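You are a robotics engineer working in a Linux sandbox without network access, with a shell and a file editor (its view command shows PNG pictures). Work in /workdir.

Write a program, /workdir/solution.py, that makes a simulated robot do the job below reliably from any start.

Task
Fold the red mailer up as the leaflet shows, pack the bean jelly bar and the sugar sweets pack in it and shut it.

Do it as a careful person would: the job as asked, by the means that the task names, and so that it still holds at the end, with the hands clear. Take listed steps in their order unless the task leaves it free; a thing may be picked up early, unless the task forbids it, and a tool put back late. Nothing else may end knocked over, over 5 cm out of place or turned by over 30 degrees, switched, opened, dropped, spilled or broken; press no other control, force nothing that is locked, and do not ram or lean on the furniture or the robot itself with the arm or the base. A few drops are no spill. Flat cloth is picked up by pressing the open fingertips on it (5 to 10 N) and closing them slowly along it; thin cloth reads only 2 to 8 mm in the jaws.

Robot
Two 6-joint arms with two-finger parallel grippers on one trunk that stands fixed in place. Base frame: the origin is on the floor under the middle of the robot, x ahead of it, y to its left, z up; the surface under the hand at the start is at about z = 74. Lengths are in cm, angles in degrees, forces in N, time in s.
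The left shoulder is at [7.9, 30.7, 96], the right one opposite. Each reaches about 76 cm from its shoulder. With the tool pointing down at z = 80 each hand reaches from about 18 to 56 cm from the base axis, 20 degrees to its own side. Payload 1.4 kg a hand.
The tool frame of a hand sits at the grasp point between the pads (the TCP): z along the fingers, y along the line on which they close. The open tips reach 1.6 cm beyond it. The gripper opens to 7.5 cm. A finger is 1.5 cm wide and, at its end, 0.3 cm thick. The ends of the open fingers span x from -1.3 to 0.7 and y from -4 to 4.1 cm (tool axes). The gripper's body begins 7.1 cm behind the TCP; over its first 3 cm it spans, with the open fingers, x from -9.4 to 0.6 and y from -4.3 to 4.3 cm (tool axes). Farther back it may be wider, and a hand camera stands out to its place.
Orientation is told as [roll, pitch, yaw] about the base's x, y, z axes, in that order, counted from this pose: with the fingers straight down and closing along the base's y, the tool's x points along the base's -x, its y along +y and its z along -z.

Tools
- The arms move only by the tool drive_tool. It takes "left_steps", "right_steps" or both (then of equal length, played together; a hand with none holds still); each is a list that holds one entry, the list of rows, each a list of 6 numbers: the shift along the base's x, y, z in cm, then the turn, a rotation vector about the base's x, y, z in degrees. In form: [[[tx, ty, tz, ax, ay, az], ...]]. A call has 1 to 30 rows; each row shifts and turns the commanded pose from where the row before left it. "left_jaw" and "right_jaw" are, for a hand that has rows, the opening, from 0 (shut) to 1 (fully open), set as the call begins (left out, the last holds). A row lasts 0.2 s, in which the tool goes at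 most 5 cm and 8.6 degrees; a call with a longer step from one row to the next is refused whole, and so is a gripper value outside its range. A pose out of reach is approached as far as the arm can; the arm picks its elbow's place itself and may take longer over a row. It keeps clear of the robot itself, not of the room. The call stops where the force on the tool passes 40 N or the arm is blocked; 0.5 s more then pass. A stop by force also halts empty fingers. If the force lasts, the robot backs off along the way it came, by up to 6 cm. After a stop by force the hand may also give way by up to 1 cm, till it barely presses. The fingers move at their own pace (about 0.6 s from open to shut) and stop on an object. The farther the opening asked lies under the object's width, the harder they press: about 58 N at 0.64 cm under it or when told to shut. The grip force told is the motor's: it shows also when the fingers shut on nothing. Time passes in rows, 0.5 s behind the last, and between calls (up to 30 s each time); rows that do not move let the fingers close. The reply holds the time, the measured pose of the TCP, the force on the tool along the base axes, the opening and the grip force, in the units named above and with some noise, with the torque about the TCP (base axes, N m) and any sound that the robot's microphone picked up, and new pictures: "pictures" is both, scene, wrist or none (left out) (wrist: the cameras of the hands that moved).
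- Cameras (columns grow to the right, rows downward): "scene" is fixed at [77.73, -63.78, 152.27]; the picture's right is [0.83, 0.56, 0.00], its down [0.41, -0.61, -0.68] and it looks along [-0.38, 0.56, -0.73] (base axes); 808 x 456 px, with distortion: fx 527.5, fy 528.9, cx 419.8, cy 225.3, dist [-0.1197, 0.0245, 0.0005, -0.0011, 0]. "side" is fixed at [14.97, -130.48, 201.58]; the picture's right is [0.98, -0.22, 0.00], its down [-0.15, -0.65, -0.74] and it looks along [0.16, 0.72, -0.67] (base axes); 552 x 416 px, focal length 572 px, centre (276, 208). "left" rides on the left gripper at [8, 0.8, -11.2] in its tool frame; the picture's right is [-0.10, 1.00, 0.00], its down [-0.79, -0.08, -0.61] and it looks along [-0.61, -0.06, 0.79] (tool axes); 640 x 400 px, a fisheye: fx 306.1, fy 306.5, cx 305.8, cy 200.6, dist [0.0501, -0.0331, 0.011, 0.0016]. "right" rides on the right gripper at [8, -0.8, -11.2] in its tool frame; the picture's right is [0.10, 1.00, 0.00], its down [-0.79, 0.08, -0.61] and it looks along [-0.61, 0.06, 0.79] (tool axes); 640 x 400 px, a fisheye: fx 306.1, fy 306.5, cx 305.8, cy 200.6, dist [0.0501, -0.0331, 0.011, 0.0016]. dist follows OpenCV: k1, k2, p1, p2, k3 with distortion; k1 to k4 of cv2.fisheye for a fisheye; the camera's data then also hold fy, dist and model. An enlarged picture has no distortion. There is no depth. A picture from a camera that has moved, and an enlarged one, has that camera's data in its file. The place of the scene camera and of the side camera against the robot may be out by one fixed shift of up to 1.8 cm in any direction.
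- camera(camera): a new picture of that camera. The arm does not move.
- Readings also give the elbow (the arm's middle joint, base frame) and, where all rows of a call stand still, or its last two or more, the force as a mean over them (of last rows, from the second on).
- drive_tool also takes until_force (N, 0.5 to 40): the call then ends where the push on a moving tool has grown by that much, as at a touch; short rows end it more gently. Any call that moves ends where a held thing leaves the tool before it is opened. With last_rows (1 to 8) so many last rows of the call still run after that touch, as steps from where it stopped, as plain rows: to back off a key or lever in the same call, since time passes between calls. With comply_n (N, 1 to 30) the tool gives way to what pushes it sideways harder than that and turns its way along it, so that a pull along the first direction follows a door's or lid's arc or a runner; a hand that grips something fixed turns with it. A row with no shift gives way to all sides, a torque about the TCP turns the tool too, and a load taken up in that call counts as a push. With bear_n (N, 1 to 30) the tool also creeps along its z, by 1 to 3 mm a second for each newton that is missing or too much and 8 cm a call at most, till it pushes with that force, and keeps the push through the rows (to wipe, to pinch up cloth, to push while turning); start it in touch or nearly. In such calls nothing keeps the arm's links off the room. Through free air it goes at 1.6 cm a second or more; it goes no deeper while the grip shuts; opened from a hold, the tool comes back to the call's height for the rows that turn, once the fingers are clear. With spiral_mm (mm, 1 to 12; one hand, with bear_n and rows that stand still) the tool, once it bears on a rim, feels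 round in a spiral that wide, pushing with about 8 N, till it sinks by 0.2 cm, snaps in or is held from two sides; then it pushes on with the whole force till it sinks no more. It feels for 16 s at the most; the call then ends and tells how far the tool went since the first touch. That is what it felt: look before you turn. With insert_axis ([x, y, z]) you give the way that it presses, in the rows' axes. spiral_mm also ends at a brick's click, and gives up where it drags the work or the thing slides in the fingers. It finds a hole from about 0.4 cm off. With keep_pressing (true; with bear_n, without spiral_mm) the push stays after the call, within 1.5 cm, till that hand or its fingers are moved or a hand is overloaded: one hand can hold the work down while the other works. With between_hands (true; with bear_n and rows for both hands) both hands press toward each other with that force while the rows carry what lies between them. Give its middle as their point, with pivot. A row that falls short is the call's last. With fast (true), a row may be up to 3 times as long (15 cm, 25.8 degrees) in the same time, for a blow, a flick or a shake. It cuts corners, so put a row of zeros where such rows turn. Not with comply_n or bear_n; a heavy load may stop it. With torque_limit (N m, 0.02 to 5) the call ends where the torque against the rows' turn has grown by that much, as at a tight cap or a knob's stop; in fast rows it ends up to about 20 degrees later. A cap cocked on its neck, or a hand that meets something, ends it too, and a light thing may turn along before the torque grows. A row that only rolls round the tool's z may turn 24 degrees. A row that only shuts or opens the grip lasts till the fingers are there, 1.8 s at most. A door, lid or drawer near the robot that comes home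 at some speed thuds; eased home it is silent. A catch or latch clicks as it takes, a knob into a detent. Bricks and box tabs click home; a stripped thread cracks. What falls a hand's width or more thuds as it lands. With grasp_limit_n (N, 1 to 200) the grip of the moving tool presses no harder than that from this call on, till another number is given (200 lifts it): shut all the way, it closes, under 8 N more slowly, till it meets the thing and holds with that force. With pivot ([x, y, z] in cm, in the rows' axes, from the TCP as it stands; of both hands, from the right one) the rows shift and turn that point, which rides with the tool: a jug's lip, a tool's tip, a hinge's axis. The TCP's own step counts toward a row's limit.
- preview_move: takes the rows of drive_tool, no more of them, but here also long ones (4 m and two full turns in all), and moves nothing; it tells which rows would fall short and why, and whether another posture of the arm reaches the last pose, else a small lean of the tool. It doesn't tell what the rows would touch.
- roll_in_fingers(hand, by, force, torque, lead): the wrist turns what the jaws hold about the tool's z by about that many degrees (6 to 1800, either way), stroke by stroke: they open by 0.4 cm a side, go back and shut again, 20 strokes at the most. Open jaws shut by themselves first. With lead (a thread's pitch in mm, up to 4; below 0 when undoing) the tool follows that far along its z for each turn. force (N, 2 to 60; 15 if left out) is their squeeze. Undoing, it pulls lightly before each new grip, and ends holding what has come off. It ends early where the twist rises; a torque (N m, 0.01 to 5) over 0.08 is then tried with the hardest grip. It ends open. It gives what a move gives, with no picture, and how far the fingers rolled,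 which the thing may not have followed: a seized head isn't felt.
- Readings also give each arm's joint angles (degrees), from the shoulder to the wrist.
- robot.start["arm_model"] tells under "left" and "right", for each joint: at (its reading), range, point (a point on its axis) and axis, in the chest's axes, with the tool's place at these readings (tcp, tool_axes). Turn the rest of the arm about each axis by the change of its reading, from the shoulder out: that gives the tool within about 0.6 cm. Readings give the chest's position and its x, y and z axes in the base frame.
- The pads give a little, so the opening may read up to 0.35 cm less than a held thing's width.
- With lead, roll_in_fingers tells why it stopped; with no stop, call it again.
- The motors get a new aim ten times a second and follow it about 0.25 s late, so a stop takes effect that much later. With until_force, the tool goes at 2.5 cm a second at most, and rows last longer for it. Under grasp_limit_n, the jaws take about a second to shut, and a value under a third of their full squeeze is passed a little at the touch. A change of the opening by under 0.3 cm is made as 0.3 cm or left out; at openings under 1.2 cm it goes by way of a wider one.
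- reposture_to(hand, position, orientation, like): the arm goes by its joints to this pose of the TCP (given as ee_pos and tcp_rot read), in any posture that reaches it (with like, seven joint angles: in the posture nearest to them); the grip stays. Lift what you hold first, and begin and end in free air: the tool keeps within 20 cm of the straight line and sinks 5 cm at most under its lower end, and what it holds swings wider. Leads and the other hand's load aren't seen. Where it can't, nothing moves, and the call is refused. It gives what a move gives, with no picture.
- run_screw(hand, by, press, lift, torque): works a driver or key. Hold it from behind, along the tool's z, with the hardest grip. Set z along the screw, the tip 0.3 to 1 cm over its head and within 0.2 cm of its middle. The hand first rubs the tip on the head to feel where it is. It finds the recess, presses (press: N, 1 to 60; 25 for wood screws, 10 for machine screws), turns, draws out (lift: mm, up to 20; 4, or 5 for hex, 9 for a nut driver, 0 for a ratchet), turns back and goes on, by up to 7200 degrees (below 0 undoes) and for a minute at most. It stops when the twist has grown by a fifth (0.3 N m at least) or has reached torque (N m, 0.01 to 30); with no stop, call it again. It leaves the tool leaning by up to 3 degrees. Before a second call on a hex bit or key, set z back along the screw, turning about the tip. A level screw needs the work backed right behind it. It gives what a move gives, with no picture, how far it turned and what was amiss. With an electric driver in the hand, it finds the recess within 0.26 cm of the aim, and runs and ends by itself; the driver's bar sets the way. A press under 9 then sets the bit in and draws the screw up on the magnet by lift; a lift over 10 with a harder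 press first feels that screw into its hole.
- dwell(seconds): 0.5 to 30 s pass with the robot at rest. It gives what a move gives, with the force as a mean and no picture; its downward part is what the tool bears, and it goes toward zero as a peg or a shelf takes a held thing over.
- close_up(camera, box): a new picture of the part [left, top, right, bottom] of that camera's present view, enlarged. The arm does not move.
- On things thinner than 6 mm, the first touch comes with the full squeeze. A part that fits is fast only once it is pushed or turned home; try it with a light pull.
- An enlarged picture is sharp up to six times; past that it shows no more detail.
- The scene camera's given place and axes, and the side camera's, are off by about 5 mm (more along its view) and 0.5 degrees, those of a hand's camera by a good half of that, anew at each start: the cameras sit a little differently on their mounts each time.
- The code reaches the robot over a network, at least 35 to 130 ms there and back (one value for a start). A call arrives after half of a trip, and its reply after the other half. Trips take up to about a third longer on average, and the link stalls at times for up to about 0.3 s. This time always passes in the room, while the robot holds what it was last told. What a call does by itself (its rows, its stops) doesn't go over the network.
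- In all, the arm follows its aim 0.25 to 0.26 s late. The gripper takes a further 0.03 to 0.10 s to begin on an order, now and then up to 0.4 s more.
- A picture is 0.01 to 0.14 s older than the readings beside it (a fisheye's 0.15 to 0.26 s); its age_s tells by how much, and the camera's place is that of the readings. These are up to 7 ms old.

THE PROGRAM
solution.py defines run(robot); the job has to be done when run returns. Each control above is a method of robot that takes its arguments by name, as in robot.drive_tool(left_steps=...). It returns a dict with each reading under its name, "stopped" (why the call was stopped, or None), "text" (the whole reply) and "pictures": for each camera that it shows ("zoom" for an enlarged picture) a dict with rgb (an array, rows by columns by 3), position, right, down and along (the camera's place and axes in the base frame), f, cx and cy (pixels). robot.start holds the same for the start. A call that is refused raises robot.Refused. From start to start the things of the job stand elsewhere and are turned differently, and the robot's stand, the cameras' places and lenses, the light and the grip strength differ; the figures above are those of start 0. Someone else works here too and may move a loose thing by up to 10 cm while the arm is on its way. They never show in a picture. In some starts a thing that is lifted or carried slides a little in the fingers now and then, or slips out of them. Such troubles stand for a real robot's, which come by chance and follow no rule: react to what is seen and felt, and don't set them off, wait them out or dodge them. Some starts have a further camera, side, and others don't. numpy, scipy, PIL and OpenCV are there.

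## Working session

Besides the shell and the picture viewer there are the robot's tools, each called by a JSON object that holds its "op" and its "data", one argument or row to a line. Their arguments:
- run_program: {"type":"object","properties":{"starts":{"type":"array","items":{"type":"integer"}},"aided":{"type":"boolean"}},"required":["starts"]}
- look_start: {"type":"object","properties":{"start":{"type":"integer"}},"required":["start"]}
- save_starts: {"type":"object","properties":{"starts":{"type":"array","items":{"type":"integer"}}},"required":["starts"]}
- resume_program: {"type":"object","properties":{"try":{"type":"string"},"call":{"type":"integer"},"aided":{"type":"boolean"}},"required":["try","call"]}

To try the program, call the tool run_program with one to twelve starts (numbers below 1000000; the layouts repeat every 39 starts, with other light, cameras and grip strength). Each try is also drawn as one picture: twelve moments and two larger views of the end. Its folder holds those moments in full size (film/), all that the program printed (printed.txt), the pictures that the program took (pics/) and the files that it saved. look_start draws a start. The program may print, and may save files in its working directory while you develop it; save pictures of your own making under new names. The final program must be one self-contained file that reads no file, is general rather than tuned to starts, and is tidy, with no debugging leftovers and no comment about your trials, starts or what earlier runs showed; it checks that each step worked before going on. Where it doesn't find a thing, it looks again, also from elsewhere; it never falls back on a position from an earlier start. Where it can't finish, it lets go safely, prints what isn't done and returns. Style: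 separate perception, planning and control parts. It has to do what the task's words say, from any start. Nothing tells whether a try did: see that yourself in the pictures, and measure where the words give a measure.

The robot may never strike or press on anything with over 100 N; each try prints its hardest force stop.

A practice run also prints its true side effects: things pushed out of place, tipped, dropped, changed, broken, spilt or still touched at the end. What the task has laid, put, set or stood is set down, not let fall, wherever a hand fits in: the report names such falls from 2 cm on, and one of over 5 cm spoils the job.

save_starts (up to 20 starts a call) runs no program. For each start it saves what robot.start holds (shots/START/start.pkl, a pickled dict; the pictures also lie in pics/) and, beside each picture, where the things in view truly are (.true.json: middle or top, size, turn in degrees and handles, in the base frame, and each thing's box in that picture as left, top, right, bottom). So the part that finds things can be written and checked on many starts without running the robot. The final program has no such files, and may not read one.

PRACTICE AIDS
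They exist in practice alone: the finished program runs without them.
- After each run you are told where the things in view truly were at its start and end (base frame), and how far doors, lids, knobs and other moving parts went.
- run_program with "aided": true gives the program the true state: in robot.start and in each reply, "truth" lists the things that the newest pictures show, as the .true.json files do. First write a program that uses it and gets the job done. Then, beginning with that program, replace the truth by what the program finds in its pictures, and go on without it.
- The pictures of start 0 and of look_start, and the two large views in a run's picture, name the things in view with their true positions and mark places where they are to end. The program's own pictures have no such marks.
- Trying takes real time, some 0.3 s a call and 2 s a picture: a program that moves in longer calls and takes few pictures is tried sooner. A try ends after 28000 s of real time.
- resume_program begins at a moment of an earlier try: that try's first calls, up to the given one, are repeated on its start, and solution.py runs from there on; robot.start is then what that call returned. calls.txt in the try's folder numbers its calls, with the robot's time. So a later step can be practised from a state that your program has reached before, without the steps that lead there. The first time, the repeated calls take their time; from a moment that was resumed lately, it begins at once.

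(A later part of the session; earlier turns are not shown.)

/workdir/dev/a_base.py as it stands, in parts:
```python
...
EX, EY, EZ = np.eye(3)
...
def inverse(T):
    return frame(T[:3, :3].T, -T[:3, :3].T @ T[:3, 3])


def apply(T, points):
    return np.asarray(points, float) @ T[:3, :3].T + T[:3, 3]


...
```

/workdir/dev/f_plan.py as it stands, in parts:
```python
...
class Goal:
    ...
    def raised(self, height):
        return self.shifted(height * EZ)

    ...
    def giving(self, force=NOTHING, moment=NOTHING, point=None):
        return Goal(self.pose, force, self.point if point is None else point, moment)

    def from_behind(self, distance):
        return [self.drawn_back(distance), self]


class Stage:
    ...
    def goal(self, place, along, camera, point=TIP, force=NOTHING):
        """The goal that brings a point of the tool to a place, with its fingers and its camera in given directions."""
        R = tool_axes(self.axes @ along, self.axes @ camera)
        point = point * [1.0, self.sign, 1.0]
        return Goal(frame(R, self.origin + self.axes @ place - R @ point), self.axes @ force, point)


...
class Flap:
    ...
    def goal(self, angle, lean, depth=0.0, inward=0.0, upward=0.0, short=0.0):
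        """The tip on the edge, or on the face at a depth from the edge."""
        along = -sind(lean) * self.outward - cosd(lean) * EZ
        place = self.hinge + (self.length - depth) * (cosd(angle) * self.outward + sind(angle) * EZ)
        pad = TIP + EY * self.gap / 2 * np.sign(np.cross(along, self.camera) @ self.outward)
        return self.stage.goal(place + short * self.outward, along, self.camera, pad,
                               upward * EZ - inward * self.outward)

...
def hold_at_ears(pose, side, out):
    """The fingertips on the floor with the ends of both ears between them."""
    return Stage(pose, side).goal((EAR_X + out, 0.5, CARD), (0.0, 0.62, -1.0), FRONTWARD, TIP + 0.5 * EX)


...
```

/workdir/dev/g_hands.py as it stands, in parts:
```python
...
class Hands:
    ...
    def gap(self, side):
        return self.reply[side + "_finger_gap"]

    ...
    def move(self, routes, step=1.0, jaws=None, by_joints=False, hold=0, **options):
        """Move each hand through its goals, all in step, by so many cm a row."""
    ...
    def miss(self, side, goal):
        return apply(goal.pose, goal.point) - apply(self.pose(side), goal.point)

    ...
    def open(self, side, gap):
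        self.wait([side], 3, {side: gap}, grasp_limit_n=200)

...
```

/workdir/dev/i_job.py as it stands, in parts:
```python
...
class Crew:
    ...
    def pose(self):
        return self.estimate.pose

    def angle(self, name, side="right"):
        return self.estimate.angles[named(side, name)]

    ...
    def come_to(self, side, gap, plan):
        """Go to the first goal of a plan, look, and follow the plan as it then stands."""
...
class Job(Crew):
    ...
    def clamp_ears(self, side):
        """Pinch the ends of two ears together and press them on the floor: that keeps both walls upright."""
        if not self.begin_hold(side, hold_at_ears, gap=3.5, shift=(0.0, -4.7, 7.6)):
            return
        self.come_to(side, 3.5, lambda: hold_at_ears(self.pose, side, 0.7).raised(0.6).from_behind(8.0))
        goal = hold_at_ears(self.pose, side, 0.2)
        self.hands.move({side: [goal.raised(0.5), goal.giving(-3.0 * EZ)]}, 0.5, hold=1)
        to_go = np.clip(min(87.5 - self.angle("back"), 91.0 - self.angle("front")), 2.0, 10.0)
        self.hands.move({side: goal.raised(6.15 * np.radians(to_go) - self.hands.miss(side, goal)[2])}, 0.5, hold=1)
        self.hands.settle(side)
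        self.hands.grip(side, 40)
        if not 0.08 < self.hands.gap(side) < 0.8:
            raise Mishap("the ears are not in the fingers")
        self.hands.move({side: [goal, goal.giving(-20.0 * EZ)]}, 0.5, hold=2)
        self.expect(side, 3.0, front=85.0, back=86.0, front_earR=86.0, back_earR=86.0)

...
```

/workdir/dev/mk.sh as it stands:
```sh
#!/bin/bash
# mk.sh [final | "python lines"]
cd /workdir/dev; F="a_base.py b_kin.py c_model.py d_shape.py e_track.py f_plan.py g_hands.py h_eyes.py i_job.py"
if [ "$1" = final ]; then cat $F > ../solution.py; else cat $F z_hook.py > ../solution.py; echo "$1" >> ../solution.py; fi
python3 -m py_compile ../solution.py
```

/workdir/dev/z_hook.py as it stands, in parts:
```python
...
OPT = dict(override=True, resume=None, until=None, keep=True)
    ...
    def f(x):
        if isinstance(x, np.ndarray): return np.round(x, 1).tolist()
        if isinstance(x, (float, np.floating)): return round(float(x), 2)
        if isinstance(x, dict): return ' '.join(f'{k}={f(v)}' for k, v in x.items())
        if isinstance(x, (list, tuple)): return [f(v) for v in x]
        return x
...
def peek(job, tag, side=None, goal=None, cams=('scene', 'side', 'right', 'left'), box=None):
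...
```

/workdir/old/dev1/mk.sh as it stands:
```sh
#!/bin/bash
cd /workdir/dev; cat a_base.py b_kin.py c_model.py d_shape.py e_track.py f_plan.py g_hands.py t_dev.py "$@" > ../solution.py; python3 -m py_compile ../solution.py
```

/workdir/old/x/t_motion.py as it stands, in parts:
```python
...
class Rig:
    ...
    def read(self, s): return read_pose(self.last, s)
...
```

```bash
cd /workdir; grep -l "click" runs/*/printed.txt runs/*/log.txt 2>/dev/null | tail; python3 dev/mont.py last 'pics/*.png' 4 460 >/dev/null; cat dev/mont.py
```

```text
runs/053_start0/log.txt
runs/054_start0/log.txt
runs/055_start0/log.txt
runs/061_start0/log.txt
runs/062_start0/log.txt
import sys,glob
from PIL import Image,ImageDraw
# mont.py run pattern cols width [from to]
R=sys.argv[1]
if R=='last': R=sorted(glob.glob('/workdir/runs/*'))[-1]
fs=sorted(glob.glob(f'{R}/{sys.argv[2]}'));c=int(sys.argv[3]);w=int(sys.argv[4])
if len(sys.argv)>5: fs=fs[int(sys.argv[5]):int(sys.argv[6])]
ims=[Image.open(f).convert('RGB') for f in fs];h=max(int(i.height*w/i.width) for i in ims)
M=Image.new('RGB',(c*w,h*((len(ims)+c-1)//c)))
for k,(f,i) in enumerate(zip(fs,ims)):
    i=i.resize((w,int(i.height*w/i.width)),Image.LANCZOS);d=ImageDraw.Draw(i);n=f.split('/')[-1][:-4];d.rectangle((0,0,7*len(n)+4,13),fill='black');d.text((2,1),n,fill='yellow');M.paste(i,((k%c)*w,(k//c)*h))
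M.save('/workdir/tmp/a.png')
```

```bash
cd /workdir; sed -n 78,142p old/dev1/x_steps.py; for r in 053 054 055 061 062; do echo "-- $r"; cut -c1-200 runs/${r}_start0/log.txt | head -34; done
```

```text
def nudge(d, s, wall='back'):
    h, est = d.hands, d.est; M = est.pose; A = dict(est.angles); a0 = A[wall]; d.watch = (wall,); P = NUDGE[wall]; top = {'back': 86, 'front': 91}[wall]
    G = P.goal(M, s, A, a0 - {'back': 5, 'front': 12}[wall]); d.approach(s, G, 0.0, [G.drawn_back(5), G])
    h.move({s: [P.goal(M, s, A, a, u) for a, u in zip(np.linspace(a0, top, 4), (.2, .5, .7, .8))]}, step=1.2, hold=1); est.angles[wall] = top; d.rep('nudged')
    G = P.goal(M, s, A, 70); h.move({s: [G, G.drawn_back(5)]}, step=1.5); est.angles[wall] = 82; d.rep('free')
def clamp(d, s, delta=None):
    h, est = d.hands, d.est; M = est.pose; T = TAG[s]; d.watch = ('front', 'back', 'front_ear' + T, 'back_ear' + T)
    G = hold_at_ears(M, s, .7); d.approach(s, G, 3.5, [G.drawn_back(8), G.shifted(.6 * EZ)]); d.rep('over ears', **Z)
    G = hold_at_ears(M, s, .2); h.move({s: [G.shifted(.5 * EZ), G.giving(-3 * EZ)]}, step=.5, hold=1); z0 = d.where(s, G.point, M)[0][2]; log('touch', d.where(s, G.point, M))
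    delta = delta or 6.15 * np.radians(min(87.5 - est.angles['back'], 91 - est.angles['front']))
    h.move({s: G.shifted((delta + z0 - CARD) * EZ)}, step=.5, hold=1); h.settle(s); log('up', delta, d.where(s, G.point, M))
    h.grip(s, 0, 40); d.rep('gripped', **Z); log('  ', h.gap(s), d.where(s, G.point, M))
    h.move({s: [G, G.giving(-20 * EZ)]}, step=.5, hold=2); d.rep('clamped', **Z); log('  ', h.gap(s), d.where(s, G.point, M))
def side_up(d, s):
    h, est = d.hands, d.est; T = TAG[s]; d.watch = ('outer' + T, 'rim' + T, 'inner' + T); M = est.pose
    flap = side_flap(M, s); route = flap.friction_lift(7, 22, 13); P = route[-1].point
    d.approach(s, route[0], flap.gap)
    h.move({s: route[0]}, step=.5, hold=1); h.move({s: route[1:3]}, step=.5, hold=1); log('catch', d.where(s, P, M))
    h.move({s: route[3:]}, step=.6, hold=1); d.rep('lifted'); log('    ', d.where(s, P, M))
    def tip(x, z, lean, f=NOTHING): return Stage(M, s).goal((x, -1, z), (-sind(lean), 0, -cosd(lean)), FRONTWARD, TIP - EY * flap.gap / 2, f)
    h.move({s: [tip(22, 5.2, 18, (-5.5, 0, -2.5)), tip(20.8, 5.8, 24, (-4.5, 0, -3))]}, step=.6, hold=1); d.rep('curled'); log('    ', d.where(s, P, M))
    h.move({s: [tip(23, 4.5, 30), tip(25.3, 2.5, 35)]}, step=1, hold=1); P = under_side(M, s, 0, 0).point
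    h.move({s: [under_side(M, s, *p) for p in ((25.3, 1.5), (23.5, .7))]}, jaws={s: OPENING}, step=1.5, hold=1); h.settle(s); d.rep('free'); log('    ', d.where(s, P, M))
    if est.angles['rim' + T] < 8: return False
    h.move({s: under_side(M, s, 19.2, .7, (-2, 0, 0))}, step=.8, hold=1); d.rep('under'); log('    ', d.where(s, P, M))
    h.move({s: [raise_side(M, s, a, 1) for a in (10, 25, 40, 55, 72)]}, step=.8, hold=2); d.rep('scooped'); log('    ', d.where(s, P, M))
    h.move({s: [raise_side(M, s, a, u) for a, u in ((60, .5), (45, .2), (22, 0))] + [raise_side(M, s, 22, 0).drawn_back(9)]}, step=1.5); d.rep('free')
    return est.angles['outer' + T] > 15
def sayer(d, s):
    T = TAG[s]; h = d.hands; d.watch = ('outer' + T, 'rim' + T, 'inner' + T)
    def say(tag, G):
        M = d.est.pose; d.rep(tag, **Z); log('    ', h.gap(s), d.where(s, G.point, M), apply(inverse(M), apply(G.pose, G.point)), h.clicks, [d.est.angles[k] for k in d.watch])
    return say
def roll(d, s):
    h, est = d.hands, d.est; T = TAG[s]; M = est.pose; a0 = est.angles['outer' + T]; say = sayer(d, s)
    r0, i0 = est.angles['rim' + T], est.angles['inner' + T]
    G = roll_over(M, s, a0 - 7, r0, i0, 4.3, 45, gap=7.5)[0]; d.approach(s, G, 7.5, [G.drawn_back(4), G])
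    route = [roll_over(M, s, a, r0 + b, i0 + b / 3, 4.3, l, (-f, 0, 0), 7.5)[0] for a, b, l, f in ((a0, 0, 45, .5), (60, 4, 45, 1), (75, 6, 45, 1.2), (85, 8, 40, 1.2))]
    h.move({s: route}, step=.8, hold=1); say('raised', route[-1])
    if est.angles['outer' + T] < 25: raise SystemExit
    route = [roll_over(M, s, 86, r0 + 8, i0 + 3, 2.6, 30, (-1.3, 0, -1.5), 7.5)[0], roll_over(M, s, 90, 45, 11, 2.6, 15, (-1.5, 0, -4), 7.5)[0], roll_over(M, s, 90, 68, 13, 2.6, 5, (-1, 0, -4.5), 7.5)[0]]
    h.move({s: route}, step=.8, hold=1); say('level', route[-1])
    G = roll_over(M, s, 90, 85, 15, 2.6, 0, (-.5, 0, -5), 5.5)[0]; h.move({s: G}, jaws={s: 5.5}, step=.6, hold=1); say('down', G)
    G = roll_over(M, s, 90, 90, 25, 2.6, 0, (-.5, 0, -5), 3.6)[0]; h.move({s: G}, jaws={s: 3.6}, step=.5, hold=1); say('backed', G)
    for z, f in ((3.5, 4), (1.5, 2), (.55, 0)):
        G = straddle(M, s, z, 3.3, f); h.move({s: G}, jaws={s: 3.3}, step=.6, hold=1); say(f'deep {z}', G)
    G = straddle(M, s, .55, 2.0); h.move({s: G}, jaws={s: 0}, step=.3, hold=2, grasp_limit_n=35); say('squeeze', G)
    G = straddle(M, s, .55, .9); h.move({s: G}, step=.5, hold=1); say('centred', G)
def seat(d, s):
    h, est = d.hands, d.est; M = est.pose; say = sayer(d, s)
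    c = h.clicks
    for f in (16, 20):
        h.grip(s, 1.8); G = straddle(M, s, 3.5, .9); h.move({s: G}, step=1, hold=1); h.grip(s, 0, f)
        G = straddle(M, s, 2.5, .9, 27); h.move({s: G}, step=.5, hold=2); say(f'seat {f}', G)
        h.move({s: Goal(h.pose(s))})
        if h.clicks > c: return True
def rim_press(d, s):
    h, est = d.hands, d.est; M = est.pose; say = sayer(d, s)
    h.grip(s, 2.2); h.move({s: [straddle(M, s, 3, .9), straddle(M, s, 7.8, .9)]}, step=1.5); G = straddle(M, s, 7.4, 1.5); h.move({s: G}, jaws={s: 0}, hold=4); h.settle(s)
    for f in (14,):
        G = straddle(M, s, 6.55, 1.5, f); h.move({s: G}, step=.5, hold=2); say(f'press {f}', G)
    G = straddle(M, s, 8, .9); h.move({s: [straddle(M, s, 6.55, 1.5), G]}, step=1); say('off', G)
def hold_wall(d, s):
    h, M = d.hands, d.est.pose; G = straddle(M, s, 8, .9)
    h.move({s: G}, jaws={s: 3}, hold=2); h.move({s: straddle(M, s, 2.5, .9)}, step=1.5, hold=1); h.grip(s, 0, 58); G = straddle(M, s, 2.5, .9, 20); h.move({s: G}, step=.6, hold=1); sayer(d, s)('holding', G)
-- 053
[331] grip 58: [40.4, -0.6, 74.0, 3.7, 0.0] front=86.0 back=86.2 lid=9.4 front_earR=89.6 back_earR=89.6 outerR=90.0 rimR=69.3 innerR=110.8 front_earL=86.1 back_earL=86.8
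     0.84 [[10.67, -0.69, 0.62], [-0.05, 0.49, -1.12]] [10.5, -0.3, 0.7] 0 69.3 110.8
[333] grip 20: [40.4, -0.6, 74.0, 3.7, 0.0] 
     0.84 [[10.66, -0.69, 0.62], [0.01, 0.4, -0.76]] [10.5, -0.3, 0.7] 0 69.3 110.8
[335] grip 10: [40.4, -0.6, 74.0, 3.7, 0.0] 
     0.84 [[10.68, -0.69, 0.62], [0.0, 0.38, -0.69]] [10.5, -0.3, 0.7] 0 69.3 110.8
[337] grip 5: [40.4, -0.6, 74.0, 3.7, 0.0] 
     0.84 [[10.67, -0.7, 0.62], [0.01, 0.36, -0.61]] [10.5, -0.3, 0.7] 0 69.3 110.8
[341] grip 8: [40.4, -0.6, 74.0, 3.7, 0.0] innerR=109.3
     1.0 [[10.61, -0.62, 2.78], [0.16, 0.38, 0.46]] [10.5, -0.3, 3.0] 0 69.3 109.3
[343] push 10.0: [40.4, -0.6, 74.0, 3.7, 0.0] 
     1.0 [[10.76, -0.71, 2.4], [0.16, -0.36, -7.36]] [10.5, -0.3, 2.7] 0 69.4 109.3
[345] push 20: [40.4, -0.6, 74.0, 3.7, 0.0] 
     1.03 [[10.81, -1.09, 0.96], [0.86, -2.85, -9.92]] [10.5, -0.3, 2.7] 0 69.4 109.4
[350] grip 15: [40.3, -0.7, 74.0, 3.6, 0.0] 
     0.89 [[10.58, -0.69, 2.91], [-0.07, 0.81, -0.99]] [10.5, -0.3, 3.0] 0 70.1 110.0
[352] push 14.0: [40.3, -0.7, 74.0, 3.6, 0.0] rimR=76.5 innerR=103.8
     0.92 [[10.78, -0.78, 2.77], [-0.32, 0.93, -15.76]] [10.5, -0.3, 2.7] 0 76.5 103.8
  [353] heard: click, click
[354] push 28: [40.3, -0.7, 74.0, 3.6, 0.0] rimR=80.2 innerR=100.2
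     0.92 [[11.15, -1.15, 1.35], [0.13, -2.21, -21.8]] [10.5, -0.3, 2.7] 1 80.2 100.2
[359] grip 30: [40.4, -0.7, 74.0, 3.5, 0.0] 
     0.89 [[10.66, -0.68, 2.68], [0.01, 0.61, -0.15]] [10.5, -0.3, 3.0] 1 81.0 99.4
[361] push 14.0: [40.3, -0.6, 74.0, 3.6, 0.0] 
     0.89 [[10.79, -0.82, 2.64], [-0.21, 0.89, -15.46]] [10.5, -0.3, 2.7] 1 81.0 99.4
[363] push 28: [40.3, -0.6, 74.0, 3.7, 0.0] 
     0.89 [[11.21, -1.43, 2.07], [-0.06, -0.45, -25.94]] [10.5, -0.3, 2.7] 1 81.0 99.4
[366] open: [40.4, -0.7, 74.0, 3.5, 0.0] innerR=98.3
     2.48 [[11.22, -1.51, 2.13], [0.08, 0.25, -0.23]] [10.5, -0.3, 2.7] 1 80.9 98.3
-- 054
  [333] heard: click, click
[334] seat 16: [40.4, -0.6, 74.0, 3.7, 0.0] front=86.4 back=86.2 lid=9.4 front_earR=89.6 back_earR=89.6 outerR=89.8 rimR=80.6 innerR=99.8 front_earL=85.9 back_earL=86.7
     0.92 [[11.05, -1.12, 0.28], [0.76, -4.39, -13.51]] [10.5, -0.3, 2.5] 1 [89.8, 80.6, 99.8]
[340] press 6: [40.4, -0.6, 74.0, 3.5, 0.0] innerR=98.1
     0.0 [[10.27, -0.62, 6.81], [-0.21, 1.48, -9.17]] [10.21, -0.3, 6.55] 1 [90.4, 81.2, 98.1]
[342] press 14: [40.4, -0.7, 74.0, 3.5, 0.0] rimR=94.0 innerR=86.4
     0.0 [[10.28, -0.66, 6.66], [-0.15, 0.73, -15.27]] [10.19, -0.26, 6.55] 1 [90.4, 94.0, 86.4]
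[344] press 24: [40.3, -0.7, 74.0, 3.7, 0.0] 
     0.0 [[10.67, -1.07, 6.09], [-0.11, -0.42, -21.96]] [10.17, -0.25, 6.55] 1 [90.4, 94.0, 86.4]
[346] off: [40.4, -0.6, 74.0, 3.5, 0.0] 
     0.0 [[10.64, -0.72, 7.63], [-0.18, 0.45, 0.19]] [10.47, -0.25, 8.0] 1 [89.5, 92.9, 86.4]
[351] holding: [40.4, -0.7, 74.0, 3.5, 0.0] 
     0.86 [[10.88, -0.89, 2.19], [-0.09, -0.15, -18.62]] [10.5, -0.3, 2.5] 1 [89.9, 93.1, 87.3]
[355] released: [41.4, -1.1, 74.0, -0.8, 0.0] lid=7.1 front_earL=77.0 back_earL=75.8
SAVED first call 356
[366] lifted (unseen ['rimL', 'innerL']): [41.3, -1.1, 74.0, -0.8, 0.0] wingL=-63.5
     [[-16.39, 6.51, 9.29], [0.87, -1.38, -23.3]]
[368] free: [41.4, -1.1, 74.0, -0.6, 0.0] wingL=-37.6
[379] lifted (unseen ['rimL', 'innerL']): [41.4, -1.1, 74.4, -0.8, 1.7] back=87.7 wingL=-65.3
     [[-16.1, 6.43, 9.43], [1.36, -1.28, -23.11]]
[381] free: [41.4, -1.1, 74.0, -0.8, 0.0] wingL=-38.7
SAVED upL call 383
  [385] stops so far: 1, the hardest at 40 N
  [385] stopped in row 4 (left hand): the force on the tool passed its limit at 40 N (the readings are from after the stop); the commanded pose is now the measured one
  [386] stops so far: 1, the hardest at 40 N
  [387] stops so far: 1, the hardest at 40 N
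[388] raised: [41.4, -1.2, 74.0, -0.2, 0.0] 
     7.51 [[-10.63, -1.31, 11.4], [-1.79, -1.1, 1.96]] [-11.02, -1.0, 11.37] 1 [0.0, 0.2, 0.1]
  [389] stops so far: 1, the hardest at 40 N
[390] level: [41.4, -1.2, 74.0, -0.2, 0.0] 
     7.51 [[-8.53, -2.97, 5.12], [-0.65, -0.99, 3.12]] [-7.78, -0.92, 7.21] 1 [0.0, 0.2, 0.1]
  [391] stops so far: 1, the hardest at 40 N
[392] down: [41.4, -1.2, 74.0, -0.2, 0.0] 
     5.51 [[-8.7, -3.06, 4.07], [0.03, -0.17, 0.52]] [-7.69, -0.92, 6.16] 1 [0.0, 0.2, 0.1]
-- 055
[284] raised: [39.9, -0.9, 74.0, 2.2, 0.0] front=84.1 back=86.5 lid=9.4 front_earR=88.8 back_earR=89.1 outerR=85.5 rimR=23.1 innerR=3.9 front_earL=86.0 back_earL=86.7
     7.42 [[9.69, -0.74, 11.44], [-4.34, 1.78, -3.02]] [9.57, -1.0, 11.04] 0 [85.5, 23.1, 3.9]
[286] level: [39.9, -0.9, 74.0, 2.2, 0.0] outerR=90.4 rimR=70.8 innerR=17.7
     7.42 [[8.25, -1.11, 6.95], [-2.97, 1.39, -8.94]] [7.64, -0.94, 7.21] 0 [90.4, 70.8, 17.7]
[288] down: [39.9, -0.9, 74.0, 2.2, 0.0] front_earR=91.6 rimR=89.8
     5.51 [[8.19, -0.99, 6.09], [-1.77, 1.22, -8.93]] [7.57, -0.92, 6.16] 0 [90.4, 89.8, 17.7]
[290] backed: [39.9, -0.9, 74.0, 2.2, 0.0] front=86.3 rimR=98.8 innerR=20.2
     3.62 [[7.81, -0.82, 5.29], [-0.78, 0.84, -7.8]] [7.73, -0.95, 5.44] 0 [90.3, 98.8, 20.2]
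[292] deep 3.5: [39.9, -0.9, 74.0, 2.2, 0.0] innerR=43.9
     3.32 [[9.49, -0.18, 3.35], [-0.09, 0.3, -4.55]] [9.3, -0.25, 3.5] 0 [90.4, 98.9, 43.9]
[294] deep 1.5: [39.9, -0.9, 74.0, 2.2, 0.0] innerR=54.6
     3.32 [[9.48, 0.22, 1.79], [-0.41, 0.55, -4.52]] [9.3, -0.25, 1.5] 0 [90.3, 98.8, 54.6]
[296] deep 0.55: [39.9, -0.9, 74.0, 2.2, 0.0] front_earR=89.8 innerR=57.6
     3.32 [[9.46, 0.39, 1.09], [-0.42, -0.11, -1.45]] [9.31, -0.26, 0.55] 0 [90.2, 98.7, 57.6]
[298] squeeze: [39.9, -0.8, 74.0, 2.3, 0.0] rimR=70.0 innerR=110.1
     0.92 [[10.43, 0.32, 1.09], [-0.87, 0.68, -3.13]] [9.96, -0.26, 0.55] 0 [90.0, 70.0, 110.1]
[300] centred: [39.9, -0.8, 74.0, 2.3, 0.0] 
     0.86 [[10.67, 0.41, 1.11], [-0.61, 1.03, -4.7]] [10.55, -0.29, 0.55] 0 [90.0, 70.0, 110.1]
  [304] heard: click, click
[305] seat 16: [39.9, -0.8, 74.0, 2.3, 0.0] rimR=80.8 innerR=99.5
     0.92 [[11.11, -0.66, 0.31], [0.68, -4.67, -13.46]] [10.5, -0.3, 2.5] 1 [89.7, 80.8, 99.5]
[313] press 14: [39.9, -0.8, 74.0, 2.3, 0.0] rimR=94.0 innerR=86.4
     0.0 [[10.44, -0.49, 6.63], [-0.32, 0.8, -15.95]] [10.2, -0.3, 6.55] 1 [90.4, 94.0, 86.4]
[315] off: [39.9, -0.8, 74.0, 2.3, 0.0] 
     0.0 [[10.87, -0.06, 7.84], [-0.46, 0.71, -2.31]] [10.5, -0.29, 8.0] 1 [89.6, 92.9, 86.5]
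[320] holding: [39.9, -0.8, 74.0, 2.3, 0.0] 
     0.86 [[10.94, -0.26, 2.39], [-0.32, -0.19, -19.43]] [10.5, -0.3, 2.5] 1 [89.6, 92.9, 87.6]
[327] released (unseen ['back']): [39.9, -0.8, 74.0, 2.4, 0.0] front_earL=77.0 back_earL=75.8
SAVED first call 328
[335] lifted: [40.0, -0.8, 74.0, 2.2, 0.0] rimL=3.8 innerL=-1.6 wingL=-1.5
     [[-18.93, -0.6, 6.76], [1.96, 1.7, -5.49]]
[337] free: [40.0, -0.8, 74.0, 2.2, 0.0] 
[345] lifted: [40.0, -0.8, 74.0, 2.2, 0.0] outerL=11.6 rimL=39.4 innerL=14.2
     [[-19.78, -0.84, 6.57], [3.96, 1.56, -5.44]]
-- 061
catch [[-23.73, -0.67, -0.13], [8.33, -0.25, -9.2]]
[346] lifted: [40.0, -0.9, 74.0, 2.3, 0.0] front=87.7 back=87.6 lid=9.0 front_earR=89.6 back_earR=89.6 outerR=89.6 rimR=91.6 innerR=87.7 front_earL=77.0 back_earL=75.8 outerL=9.8 rimL=14.8 innerL=14.1
     [[-22.31, -0.62, 5.1], [6.67, -0.15, -4.66]]
[348] curled: [40.0, -0.9, 74.0, 2.3, 0.0] outerL=0.0 innerL=-1.5
     [[-18.53, -0.25, 7.1], [2.82, -0.15, -5.0]]
[353] free: [40.0, -0.9, 74.0, 2.3, 0.0] 
     [[-23.42, -1.32, 0.32], [-1.16, -0.36, 1.52]]
[355] under: [40.0, -0.9, 74.0, 2.3, 0.0] outerL=6.1 rimL=22.1 innerL=3.7
     [[-18.92, -0.66, 0.83], [1.85, 0.43, -0.29]]
[357] scooped: [39.9, -0.9, 74.0, 2.4, 0.0] front_earL=88.1 back_earL=88.1 outerL=76.5
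     [[-11.81, -0.68, 8.91], [2.79, 0.65, -1.65]]
[359] free: [40.0, -0.9, 74.0, 2.3, 0.0] front_earL=82.0 outerL=34.9 rimL=16.4 innerL=1.4
SAVED upL call 360
[366] raised: [40.9, -1.8, 74.0, -1.6, 0.0] front_earL=86.6 outerL=61.3 rimL=14.8
     7.4 [[-13.54, 1.5, 9.33], [18.26, 4.59, -7.52]] [-9.56, -1.0, 11.04] 1 [61.3, 14.8, 2.0]
[368] level: [41.0, -1.8, 74.0, -1.7, 0.0] front_earL=90.0 back_earL=90.0 outerL=90.4 rimL=74.3 innerL=7.7
     7.48 [[-9.24, -3.02, 6.7], [3.42, 2.66, -9.28]] [-8.47, -2.5, 7.21] 1 [90.4, 74.3, 7.7]
[370] down: [41.0, -1.8, 74.0, -1.7, 0.0] rimL=99.4
     5.45 [[-9.17, -3.03, 6.0], [2.69, 3.27, -11.33]] [-8.43, -2.55, 6.16] 1 [90.4, 99.4, 7.6]
[372] backed: [40.9, -1.8, 74.0, -1.8, 0.0] innerL=13.2
     3.54 [[-8.82, -2.78, 5.73], [2.02, 3.21, -11.25]] [-8.6, -2.56, 5.44] 1 [90.1, 99.4, 13.2]
[374] deep 3.5: [40.9, -1.8, 74.0, -1.8, 0.0] innerL=41.1
     3.27 [[-9.55, -1.82, 3.37], [-0.65, 1.34, -5.99]] [-10.19, -1.98, 3.5] 1 [90.2, 99.3, 41.1]
[376] deep 1.5: [40.9, -1.8, 74.0, -1.8, 0.0] innerL=53.4
     3.27 [[-9.54, -1.55, 1.74], [-0.47, 1.17, -4.27]] [-10.19, -1.98, 1.5] 1 [90.1, 99.1, 53.4]
[378] deep 0.55: [40.9, -1.8, 74.0, -1.8, 0.0] innerL=56.8
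     3.27 [[-9.53, -1.38, 1.08], [-0.02, 1.95, -4.45]] [-10.19, -1.98, 0.55] 1 [90.1, 99.0, 56.8]
[380] squeeze: [40.9, -1.8, 74.0, -1.8, 0.0] rimL=72.6 innerL=99.3
     1.81 [[-10.2, -1.34, 1.15], [-0.47, 1.24, -2.36]] [-10.83, -2.03, 0.55] 1 [90.0, 72.6, 99.3]
[382] centred: [40.9, -1.8, 74.0, -1.8, 0.0] innerL=108.1
     0.89 [[-10.68, -1.39, 1.12], [0.53, 3.21, -7.92]] [-11.38, -2.06, 0.55] 1 [89.9, 72.1, 108.1]
SAVED closedL call 383
  [386] heard: click, click
[389] seat 16: [41.0, -1.8, 74.0, -1.8, 0.0] rimL=80.7 innerL=99.6
-- 062
[386] left alone: [41.3, -1.7, 74.0, -0.4, 0.0] front=87.7 back=87.7 lid=7.8 front_earR=89.6 back_earR=89.6 outerR=89.6 rimR=91.6 innerR=87.8 front_earL=89.6 back_earL=89.6 outerL=89.9 rimL=73.0 inner
  [390] heard: click, click
[392] seat 16: [41.2, -1.8, 74.0, -0.7, 0.0] rimL=80.6 innerL=99.7
     0.92 [[-10.76, -1.39, 0.33], [-2.05, -3.56, -17.59]] [-10.51, -0.3, 2.5] 2 [89.7, 80.6, 99.7]
[400] press 14: [41.3, -1.6, 74.0, -1.6, 0.0] front=89.2 back=89.2 rimL=88.1 innerL=91.2
     0.0 [[-10.58, -0.97, 6.22], [0.54, 2.16, -17.55]] [-10.2, -0.3, 6.55] 2 [90.0, 88.1, 91.2]
[402] off: [41.4, -1.7, 74.0, -1.8, 0.0] 
     0.0 [[-10.45, -0.36, 7.86], [0.27, 0.42, -1.2]] [-10.39, -0.58, 8.0] 2 [89.6, 88.2, 91.2]
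[408] tray: [41.6, -1.6, 74.0, -2.8, 0.0] 
[409] tray: [41.6, -1.6, 74.0, -2.8, 0.0] 
SAVED tray call 410
```

```bash
cd /workdir; cat >> dev/z_hook.py <<'E'
OPT['peek'] = (); OPT['cams'] = ('scene', 'side')
_move = Hands.move
def _hmove(self, routes, *a, **k):
    _move(self, routes, *a, **k); f = sys._getframe(1)
    while f and not isinstance(f.f_locals.get('self'), Crew): f = f.f_back
    if f and f.f_code.co_name in OPT['peek']:
        side = list(routes)[-1]; r = routes[side]; goal = r[-1] if isinstance(r, list) else r; job = f.f_locals['self']
        tip = apply(inverse(job.pose) @ self.pose(side), goal.point)
        peek(job, f'{f.f_code.co_name}:{f.f_lineno} g{self.gap(side)} at{np.round(tip, 1).tolist()}', side, goal, [side if c == 'own' else c for c in OPT['cams']])
Hands.move = _hmove
E
dev/mk.sh "OPT['resume']=('/workdir/runs/071_start5/S0411.pkl','lock the right');OPT['peek']=('roll_side','seat_tabs','clamp_ears');OPT['cams']=('scene','side','own')
_s=Job.seat_tabs
def st(self,*a):
    _s(self,*a);raise Enough
Job.seat_tabs=st"
```

```text
(no output)
```

{"op": "resume_program", "data": {
  "try": "071_start5",
  "call": 411,
  "aided": true
}}

```text
start 5: the program ran to its end; ended at 910 s after 144 calls; force stops 0; side effects: gift is still touched; gift left front ear is still touched; gift left back ear is still touched; gift left side is still touched; picture: runs/074_start5/film.png
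truly, at the start (base frame, cm): red mailer middle [48.2, -7.3, 74.1], turned 73.0 degrees; bean jelly bar middle [62.0, 37.3, 74.9], turned 104.0 degrees; red mailer inside top [47.8, -7.2, 74.3], turned 73.0 degrees; sugar sweets pack middle [58.8, -39.5, 74.9], turned -85.0 degrees; red mailer left inner wall middle [41.9, -27.3, 74.1], turned to 0.0 degrees (shut 90.0, open 0.0); red mailer left wall top middle [43.0, -24.0, 74.1], turned to 0.0 degrees (shut 90.0, open 0.0); red mailer left outer wall middle [44.0, -20.7, 74.1], turned to 0.0 degrees (shut 90.0, open 0.0); red mailer left back ear middle [34.9, -17.3, 74.1], turned to 0.0 degrees (shut 90.0, open 0.0); red mailer left front ear middle [53.4, -23.1, 74.1], turned to -0.0 degrees (shut 90.0, open 0.0)
truly, at the end (base frame, cm): red mailer middle [38.5, -0.5, 74.1], turned -90.0 degrees; bean jelly bar middle [44.0, 38.7, 74.9], turned 1.0 degrees; red mailer inside top [38.9, -0.5, 74.3], turned -90.0 degrees; sugar sweets pack middle [42.9, -38.4, 74.9], turned 0.0 degrees; red mailer left outer wall middle [38.7, 13.5, 74.1], turned to -0.0 degrees (shut 90.0, open 0.0); red mailer left front ear middle [34.8, 10.2, 77.4], turned to 88.1 degrees (shut 90.0, open 0.0); red mailer left back ear middle [42.7, 10.1, 77.5], turned to 88.1 degrees (shut 90.0, open 0.0); red mailer left wall top middle [38.7, 17.0, 74.2], turned to 0.3 degrees (shut 90.0, open 0.0); red mailer right inner wall middle [38.4, -12.3, 80.7], turned to 72.2 degrees (shut 90.0, open 0.0); red mailer left inner wall middle [38.7, 20.5, 74.2], turned to -0.2 degrees (shut 90.0, open 0.0); red mailer right wall top middle [38.4, -15.2, 79.4], turned to 39.2 degrees (shut 90.0, open 0.0); red mailer right front ear middle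 [34.6, -11.2, 77.4], turned to 84.4 degrees (shut 90.0, open 0.0); red mailer right lid wing middle [46.5, -12.6, 87.0], turned to 1.3 degrees (shut 90.0, open 0.0); red mailer front wall middle [31.7, -0.4, 77.3], turned to 86.5 degrees (shut 90.0, open 0.0); red mailer right outer wall middle [38.4, -13.3, 76.6], turned to 51.3 degrees (shut 90.0, open 0.0); red mailer back wall middle [45.6, -0.5, 77.3], turned to 82.8 degrees (shut 90.0, open 0.0)
truly, parts that move: red mailer left inner wall turns from 90 (shut) to 0 (open) degrees: 0 at the start, -0.2 to 0 on the way, -0.2 at the end; red mailer left wall top turns from 90 (shut) to 0 (open) degrees: 0 at the start, 0 to 0.3 on the way, 0.3 at the end; red mailer left outer wall turns from 90 (shut) to 0 (open) degrees: 0 at the start, 0 to 0.2 on the way, -0 at the end; red mailer left back ear turns from 90 (shut) to 0 (open) degrees: 0 at the start, 0 to 88.2 on the way, 88.1 at the end; red mailer left front ear turns from 90 (shut) to 0 (open) degrees: -0 at the start, -0 to 88.1 on the way, 88.1 at the end; red mailer front wall turns from 90 (shut) to 0 (open) degrees: 74.5 at the start, 74.5 to 91.3 on the way, 86.5 at the end; red mailer right inner wall turns from 90 (shut) to 0 (open) degrees: 1.4 at the start, 1.3 to 120.8 on the way, 72.2 at the end; red mailer back wall turns from 90 (shut) to 0 (open) degrees: 71.2 at the start, 71.2 to 88.2 on the way, 82.8 at the end
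```

```bash
cd /workdir; cut -c1-260 runs/074_start5/log.txt; ls runs/074_start5/pics/*.png | wc -l
```

```text
== [411] lock the right side #0
[415] 780s come_to:1610<straighten:1901 [38.5, -0.1, -0.7] off [0.2, 0.1, 0.0] front_earL=73(T82) rimL=-7(T0) innerL=6(T-0) m0.79/0.05 1s 
[424] 794s come_to:1610<straighten:1901 [38.3, -0.2, -0.6] off [0.1, -0.1, -0.0] front=85 back_earR=83(T74) front_earL=73(T82) rimL=-7(T0) m0.82/0.05 1s 
[436] 816s come_to:1610<clamp_ears:1955 [38.5, -0.4, -0.6] off [0.2, -0.2, 0.0] back=81 back_earR=79? outerR=32? front_earL=73(T82) back_earL=76 rimL=-7(T0) innerL=6(T-0) m0.91/0.04 1s 
[443] clamp_ears:1957 g3.49 at[-11.1, 0.0, 0.2] [38.4, -0.2, -0.8] back_earL=76 front_earL=82 back_earR=74 back=81 front_earR=80 front=85 miss [0.4, 0.5, 0.1] F [-2.9, -3.6, 11.2] plan [0.0, 0.0, -3.0]
[447] clamp_ears:1959 g3.49 at[-11.2, 0.2, 0.3] [38.4, -0.2, -0.8]  miss [0.5, 0.3, 0.3] F [-0.3, -1.3, 0.9] plan [0.0, 0.0, 0.0]
[454] clamp_ears:1964 g0.26 at[-11.0, -0.1, -0.1] [38.5, -0.4, -0.6] back_earL=88 front_earL=88 miss [0.3, 0.6, 0.3] F [-0.7, -2.8, 23.5] plan [0.0, 0.0, -20.0]
[458] 838s come_to:1610<roll_side:1997 [38.6, -0.6, -0.5] off [0.2, -0.2, 0.0] front=83(T86) front_earL=86 back_earL=87 rimL=-7(T0) innerL=6(T-0) m0.81/0.07 1s 
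[465] roll_side:2000 g2.5 at[15.8, -1.3, 10.1] [38.5, -0.5, -0.5] back_earR=83 rimR=6 outerR=61 front_earR=86 miss [-0.1, 0.3, 0.2] F [0.5, 1.2, -3.8] plan [-1.0, -0.0, 0.0]
[469] roll_side:2001 g7.49 at[10.4, -1.2, 11.4] [38.5, -0.5, -0.5] back_earR=89 innerR=4 rimR=8 outerR=88 front_earR=89 miss [0.1, 0.2, -0.1] F [1.7, 0.5, -3.9] plan [-1.2, -0.0, 0.0]
[473] roll_side:2002 g7.46 at[8.7, -1.7, 7.0] [38.5, -0.5, -0.5] back_earR=93 innerR=15 rimR=66 outerR=90 front=86 miss [-1.1, 0.7, 0.2] F [5.6, -2.6, 7.0] plan [-1.0, -0.0, -4.5]
[477] roll_side:2005 g5.44 at[8.7, -1.7, 6.5] [38.5, -0.5, -0.5] back_earR=96 innerR=25 rimR=74 miss [-1.2, 0.7, -0.3] F [5.3, -3.8, 11.8] plan [-0.5, -0.0, -5.0]
[481] roll_side:2005 g3.62 at[8.7, -1.6, 6.3] [38.5, -0.5, -0.5] innerR=36 front_earR=91 miss [-1.0, 0.6, -0.8] F [5.4, -6.5, 15.0] plan [-0.5, -0.0, -5.0]
[485] roll_side:2007 g3.33 at[9.5, -0.8, 3.4] [38.5, -0.5, -0.5] back_earR=90 innerR=78 rimR=68 outerR=88 front_earR=89 miss [-0.2, 0.5, 0.1] F [0.7, -2.5, 4.1] plan [0.0, 0.0, -4.0]
[489] roll_side:2007 g3.33 at[9.4, -0.3, 1.5] [38.5, -0.5, -0.5] innerR=91 rimR=64 miss [-0.1, 0.0, -0.0] F [-0.5, -0.7, 4.4] plan [0.0, 0.0, -2.0]
[493] roll_side:2007 g3.33 at[9.3, -0.1, 0.7] [38.5, -0.5, -0.5] innerR=94 rimR=63 miss [-0.0, -0.2, -0.2] F [0.0, -2.4, 2.4] plan [0.0, 0.0, 0.0]
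[497] roll_side:2008 g0.86 at[10.4, -0.1, 0.6] [38.5, -0.4, -0.5] innerR=116 outerR=90 back=83 miss [-0.5, -0.2, -0.0] F [1.9, -2.7, 2.1] plan [0.0, 0.0, 0.0]
[501] roll_side:2009 g0.86 at[10.5, -0.1, 0.6] [38.5, -0.4, -0.5]  miss [0.0, -0.2, -0.1] F [-2.8, 2.8, -2.1] plan [0.0, 0.0, 0.0]
[506] seat_tabs:2019 g1.79 at[10.1, -0.4, 3.4] [38.5, -0.5, -0.5] innerR=109 rimR=56 miss [0.4, 0.1, 0.1] F [-0.9, -1.5, -3.6] plan [0.0, 0.0, 0.0]
[511] seat_tabs:2021 g0.9 at[11.0, -1.2, 1.8] [38.5, -0.5, -0.5] innerR=119 rimR=61 miss [-0.5, 0.9, 0.7] F [-1.5, -0.8, 26.0] plan [0.0, 0.0, -27.0]
[515] seat_tabs:2022 g0.86 at[10.5, 0.0, 2.7] [38.5, -0.5, -0.5]  miss [0.5, -0.8, -0.7] F [0.0, -1.3, 5.1] plan [0.0, 0.0, 0.0]
[520] seat_tabs:2019 g1.79 at[10.1, -0.4, 3.3] [38.5, -0.5, -0.5] innerR=110 rimR=55 miss [0.4, 0.1, 0.2] F [-0.6, -0.5, -3.4] plan [0.0, 0.0, 0.0]
[525] seat_tabs:2021 g0.83 at[11.0, -1.3, 2.3] [38.5, -0.5, -0.5] innerR=119 rimR=60 miss [-0.5, 1.0, 0.2] F [-0.2, -3.1, 29.6] plan [0.0, 0.0, -27.0]
[529] seat_tabs:2022 g0.83 at[10.5, -0.0, 3.4] [38.5, -0.5, -0.5]  miss [0.5, -0.8, -0.9] F [-0.8, -2.4, 4.8] plan [0.0, 0.0, 0.0]
[534] seat_tabs:2019 g1.86 at[10.1, -0.4, 3.4] [38.5, -0.5, -0.5] innerR=109 rimR=56 miss [0.4, 0.1, 0.1] F [-1.7, -1.3, -2.5] plan [0.0, 0.0, 0.0]
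[539] seat_tabs:2021 g0.83 at[11.0, -1.2, 2.5] [38.5, -0.5, -0.5] innerR=120 rimR=60 miss [-0.5, 0.9, 0.0] F [0.5, -2.3, 31.4] plan [0.0, 0.0, -27.0]
[543] seat_tabs:2022 g0.83 at[10.5, 0.0, 3.6] [38.5, -0.5, -0.5]  miss [0.5, -0.8, -0.9] F [-3.4, 3.9, 2.3] plan [0.0, 0.0, 0.0]
[548] seat_tabs:2024 g2.24 at[10.8, -0.4, 7.6] [38.5, -0.5, -0.5] back_earR=82 innerR=72 rimR=39 outerR=53 front_earR=85 miss [-0.3, 0.1, 0.2] F [-0.4, -0.0, -2.6] plan [0.0, 0.0, 0.0]
[552] seat_tabs:2030 g2.24 at[10.9, -3.3, 13.3] [38.5, -0.4, -0.5] outerR=51 miss [-0.4, 0.1, -0.1] F [0.8, 0.2, -1.4] plan [0.0, 0.0, 0.0]
[555] 909s seat_tabs:2033<st:2389 [38.8, -0.5, -0.4] off [0.3, -0.1, 0.1] front=89 front_earR=90(T84) back_earR=90? outerR=51 rimR=62(T39) innerR=48(T72) rimL=-7(T0) innerL=6(T-0) m0.83/0.06 1s BAD
END 555 calls 909.1 s; real 335 cpu 8
88
```

```bash
cd /workdir/dev; python3 - <<'E'
def sub(f,a,b,n=1):
    s=open(f).read(); assert s.count(a)>=1,(f,a); open(f,'w').write(s.replace(a,b) if n==0 else s.replace(a,b,n))
sub('i_job.py','''        self.come_to(side, 3.5, lambda: hold_at_ears(self.pose, side, 0.7).raised(0.6).from_behind(8.0))
        goal = hold_at_ears(self.pose, side, 0.2)
        self.hands.move({side: [goal.raised(0.5), goal.giving(-3.0 * EZ)]}, 0.5, hold=1)
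        to_go = np.clip(min(87.5 - self.angle("back"), 91.0 - self.angle("front")), 2.0, 10.0)
        self.hands.move({side: goal.raised(6.15 * np.radians(to_go) - self.hands.miss(side, goal)[2])}, 0.5, hold=1)
''','''        self.come_to(side, 3.5, lambda: hold_at_ears(self.pose, side, 0.7).raised(1.2).from_behind(8.0))
        goal = hold_at_ears(self.pose, side, 0.2)
        self.hands.move({side: goal.raised(1.2)}, 0.5, hold=1)
''')
E
cat > /workdir/dev/sub.py <<'E'
import os; os.chdir('/workdir/dev')
def sub(f,a,b,n=1):
    s=open(f).read(); assert s.count(a)>=1,(f,a); open(f,'w').write(s.replace(a,b) if n==0 else s.replace(a,b,n))
E
cd ..; dev/mk.sh "OPT['resume']=('/workdir/runs/071_start5/S0411.pkl','lock the right');OPT['peek']=('roll_side','seat_tabs','clamp_ears');OPT['cams']=('scene','side');OPT['until']='raise the left'
_s=Job.seat_tabs
def st(self,*a):
    _s(self,*a)
    if not self.hands.clicks: raise Enough
Job.seat_tabs=st"
```

```text
(no output)
```

{"op": "resume_program", "data": {
  "try": "071_start5",
  "call": 411,
  "aided": true
}}

```text
start 5: the program ran to its end; ended at 1017 s after 180 calls; force stops 3, the hardest at 65 N; side effects: none; picture: runs/075_start5/film.png
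truly, at the start (base frame, cm): red mailer middle [48.2, -7.3, 74.1], turned 73.0 degrees; bean jelly bar middle [62.0, 37.3, 74.9], turned 104.0 degrees; red mailer inside top [47.8, -7.2, 74.3], turned 73.0 degrees; sugar sweets pack middle [58.8, -39.5, 74.9], turned -85.0 degrees; red mailer left inner wall middle [41.9, -27.3, 74.1], turned to 0.0 degrees (shut 90.0, open 0.0); red mailer left wall top middle [43.0, -24.0, 74.1], turned to 0.0 degrees (shut 90.0, open 0.0); red mailer left outer wall middle [44.0, -20.7, 74.1], turned to 0.0 degrees (shut 90.0, open 0.0); red mailer left back ear middle [34.9, -17.3, 74.1], turned to 0.0 degrees (shut 90.0, open 0.0); red mailer left front ear middle [53.4, -23.1, 74.1], turned to -0.0 degrees (shut 90.0, open 0.0)
truly, at the end (base frame, cm): red mailer middle [39.9, 3.2, 74.1], turned -98.0 degrees; bean jelly bar middle [44.0, 38.7, 74.9], turned 1.0 degrees; red mailer inside top [40.3, 3.1, 74.3], turned -98.0 degrees; sugar sweets pack middle [42.9, -38.4, 74.9], turned 0.0 degrees; red mailer right inner wall middle [36.9, -17.2, 76.5], turned to 0.7 degrees (shut 90.0, open 0.0); red mailer right wall top middle [37.4, -14.0, 75.5], turned to 4.7 degrees (shut 90.0, open 0.0); red mailer right outer wall middle [37.9, -10.6, 74.8], turned to 11.2 degrees (shut 90.0, open 0.0); red mailer right front ear middle [34.2, -7.2, 77.5], turned to 78.2 degrees (shut 90.0, open 0.0); red mailer right back ear middle [42.6, -8.7, 77.7], turned to 73.6 degrees (shut 90.0, open 0.0); red mailer right lid wing middle [47.1, -10.1, 86.9], turned to 1.4 degrees (shut 90.0, open 0.0); red mailer left front ear middle [37.4, 15.1, 77.5], turned to 71.6 degrees (shut 90.0, open 0.0); red mailer left inner wall middle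 [42.9, 23.9, 74.2], turned to -0.2 degrees (shut 90.0, open 0.0); red mailer left wall top middle [42.4, 20.5, 74.2], turned to 0.3 degrees (shut 90.0, open 0.0); red mailer left outer wall middle [41.9, 17.0, 74.1], turned to -0.0 degrees (shut 90.0, open 0.0); red mailer left lid wing middle [50.6, 13.8, 86.9], turned to 1.3 degrees (shut 90.0, open 0.0); red mailer front wall middle [32.9, 4.2, 77.3], turned to 82.6 degrees (shut 90.0, open 0.0)
truly, parts that move: red mailer left inner wall turns from 90 (shut) to 0 (open) degrees: 0 at the start, -0.2 to 0 on the way, -0.2 at the end; red mailer left wall top turns from 90 (shut) to 0 (open) degrees: 0 at the start, 0 to 0.3 on the way, 0.3 at the end; red mailer left outer wall turns from 90 (shut) to 0 (open) degrees: 0 at the start, 0 to 0.3 on the way, -0 at the end; red mailer left back ear turns from 90 (shut) to 0 (open) degrees: 0 at the start, 0 to 91.9 on the way, 75.8 at the end; red mailer left front ear turns from 90 (shut) to 0 (open) degrees: -0 at the start, -0 to 92 on the way, 71.6 at the end; red mailer front wall turns from 90 (shut) to 0 (open) degrees: 74.5 at the start, 74.5 to 92 on the way, 82.6 at the end; red mailer right inner wall turns from 90 (shut) to 0 (open) degrees: 1.4 at the start, 0.6 to 7.7 on the way, 0.7 at the end; red mailer back wall turns from 90 (shut) to 0 (open) degrees: 71.2 at the start, 71.2 to 89.5 on the way, 80.6 at the end
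Stopped (lock the right side). Not done: fold the side walls, pack the sweets, bend the wings and the tuck flap, shut the lid.
```

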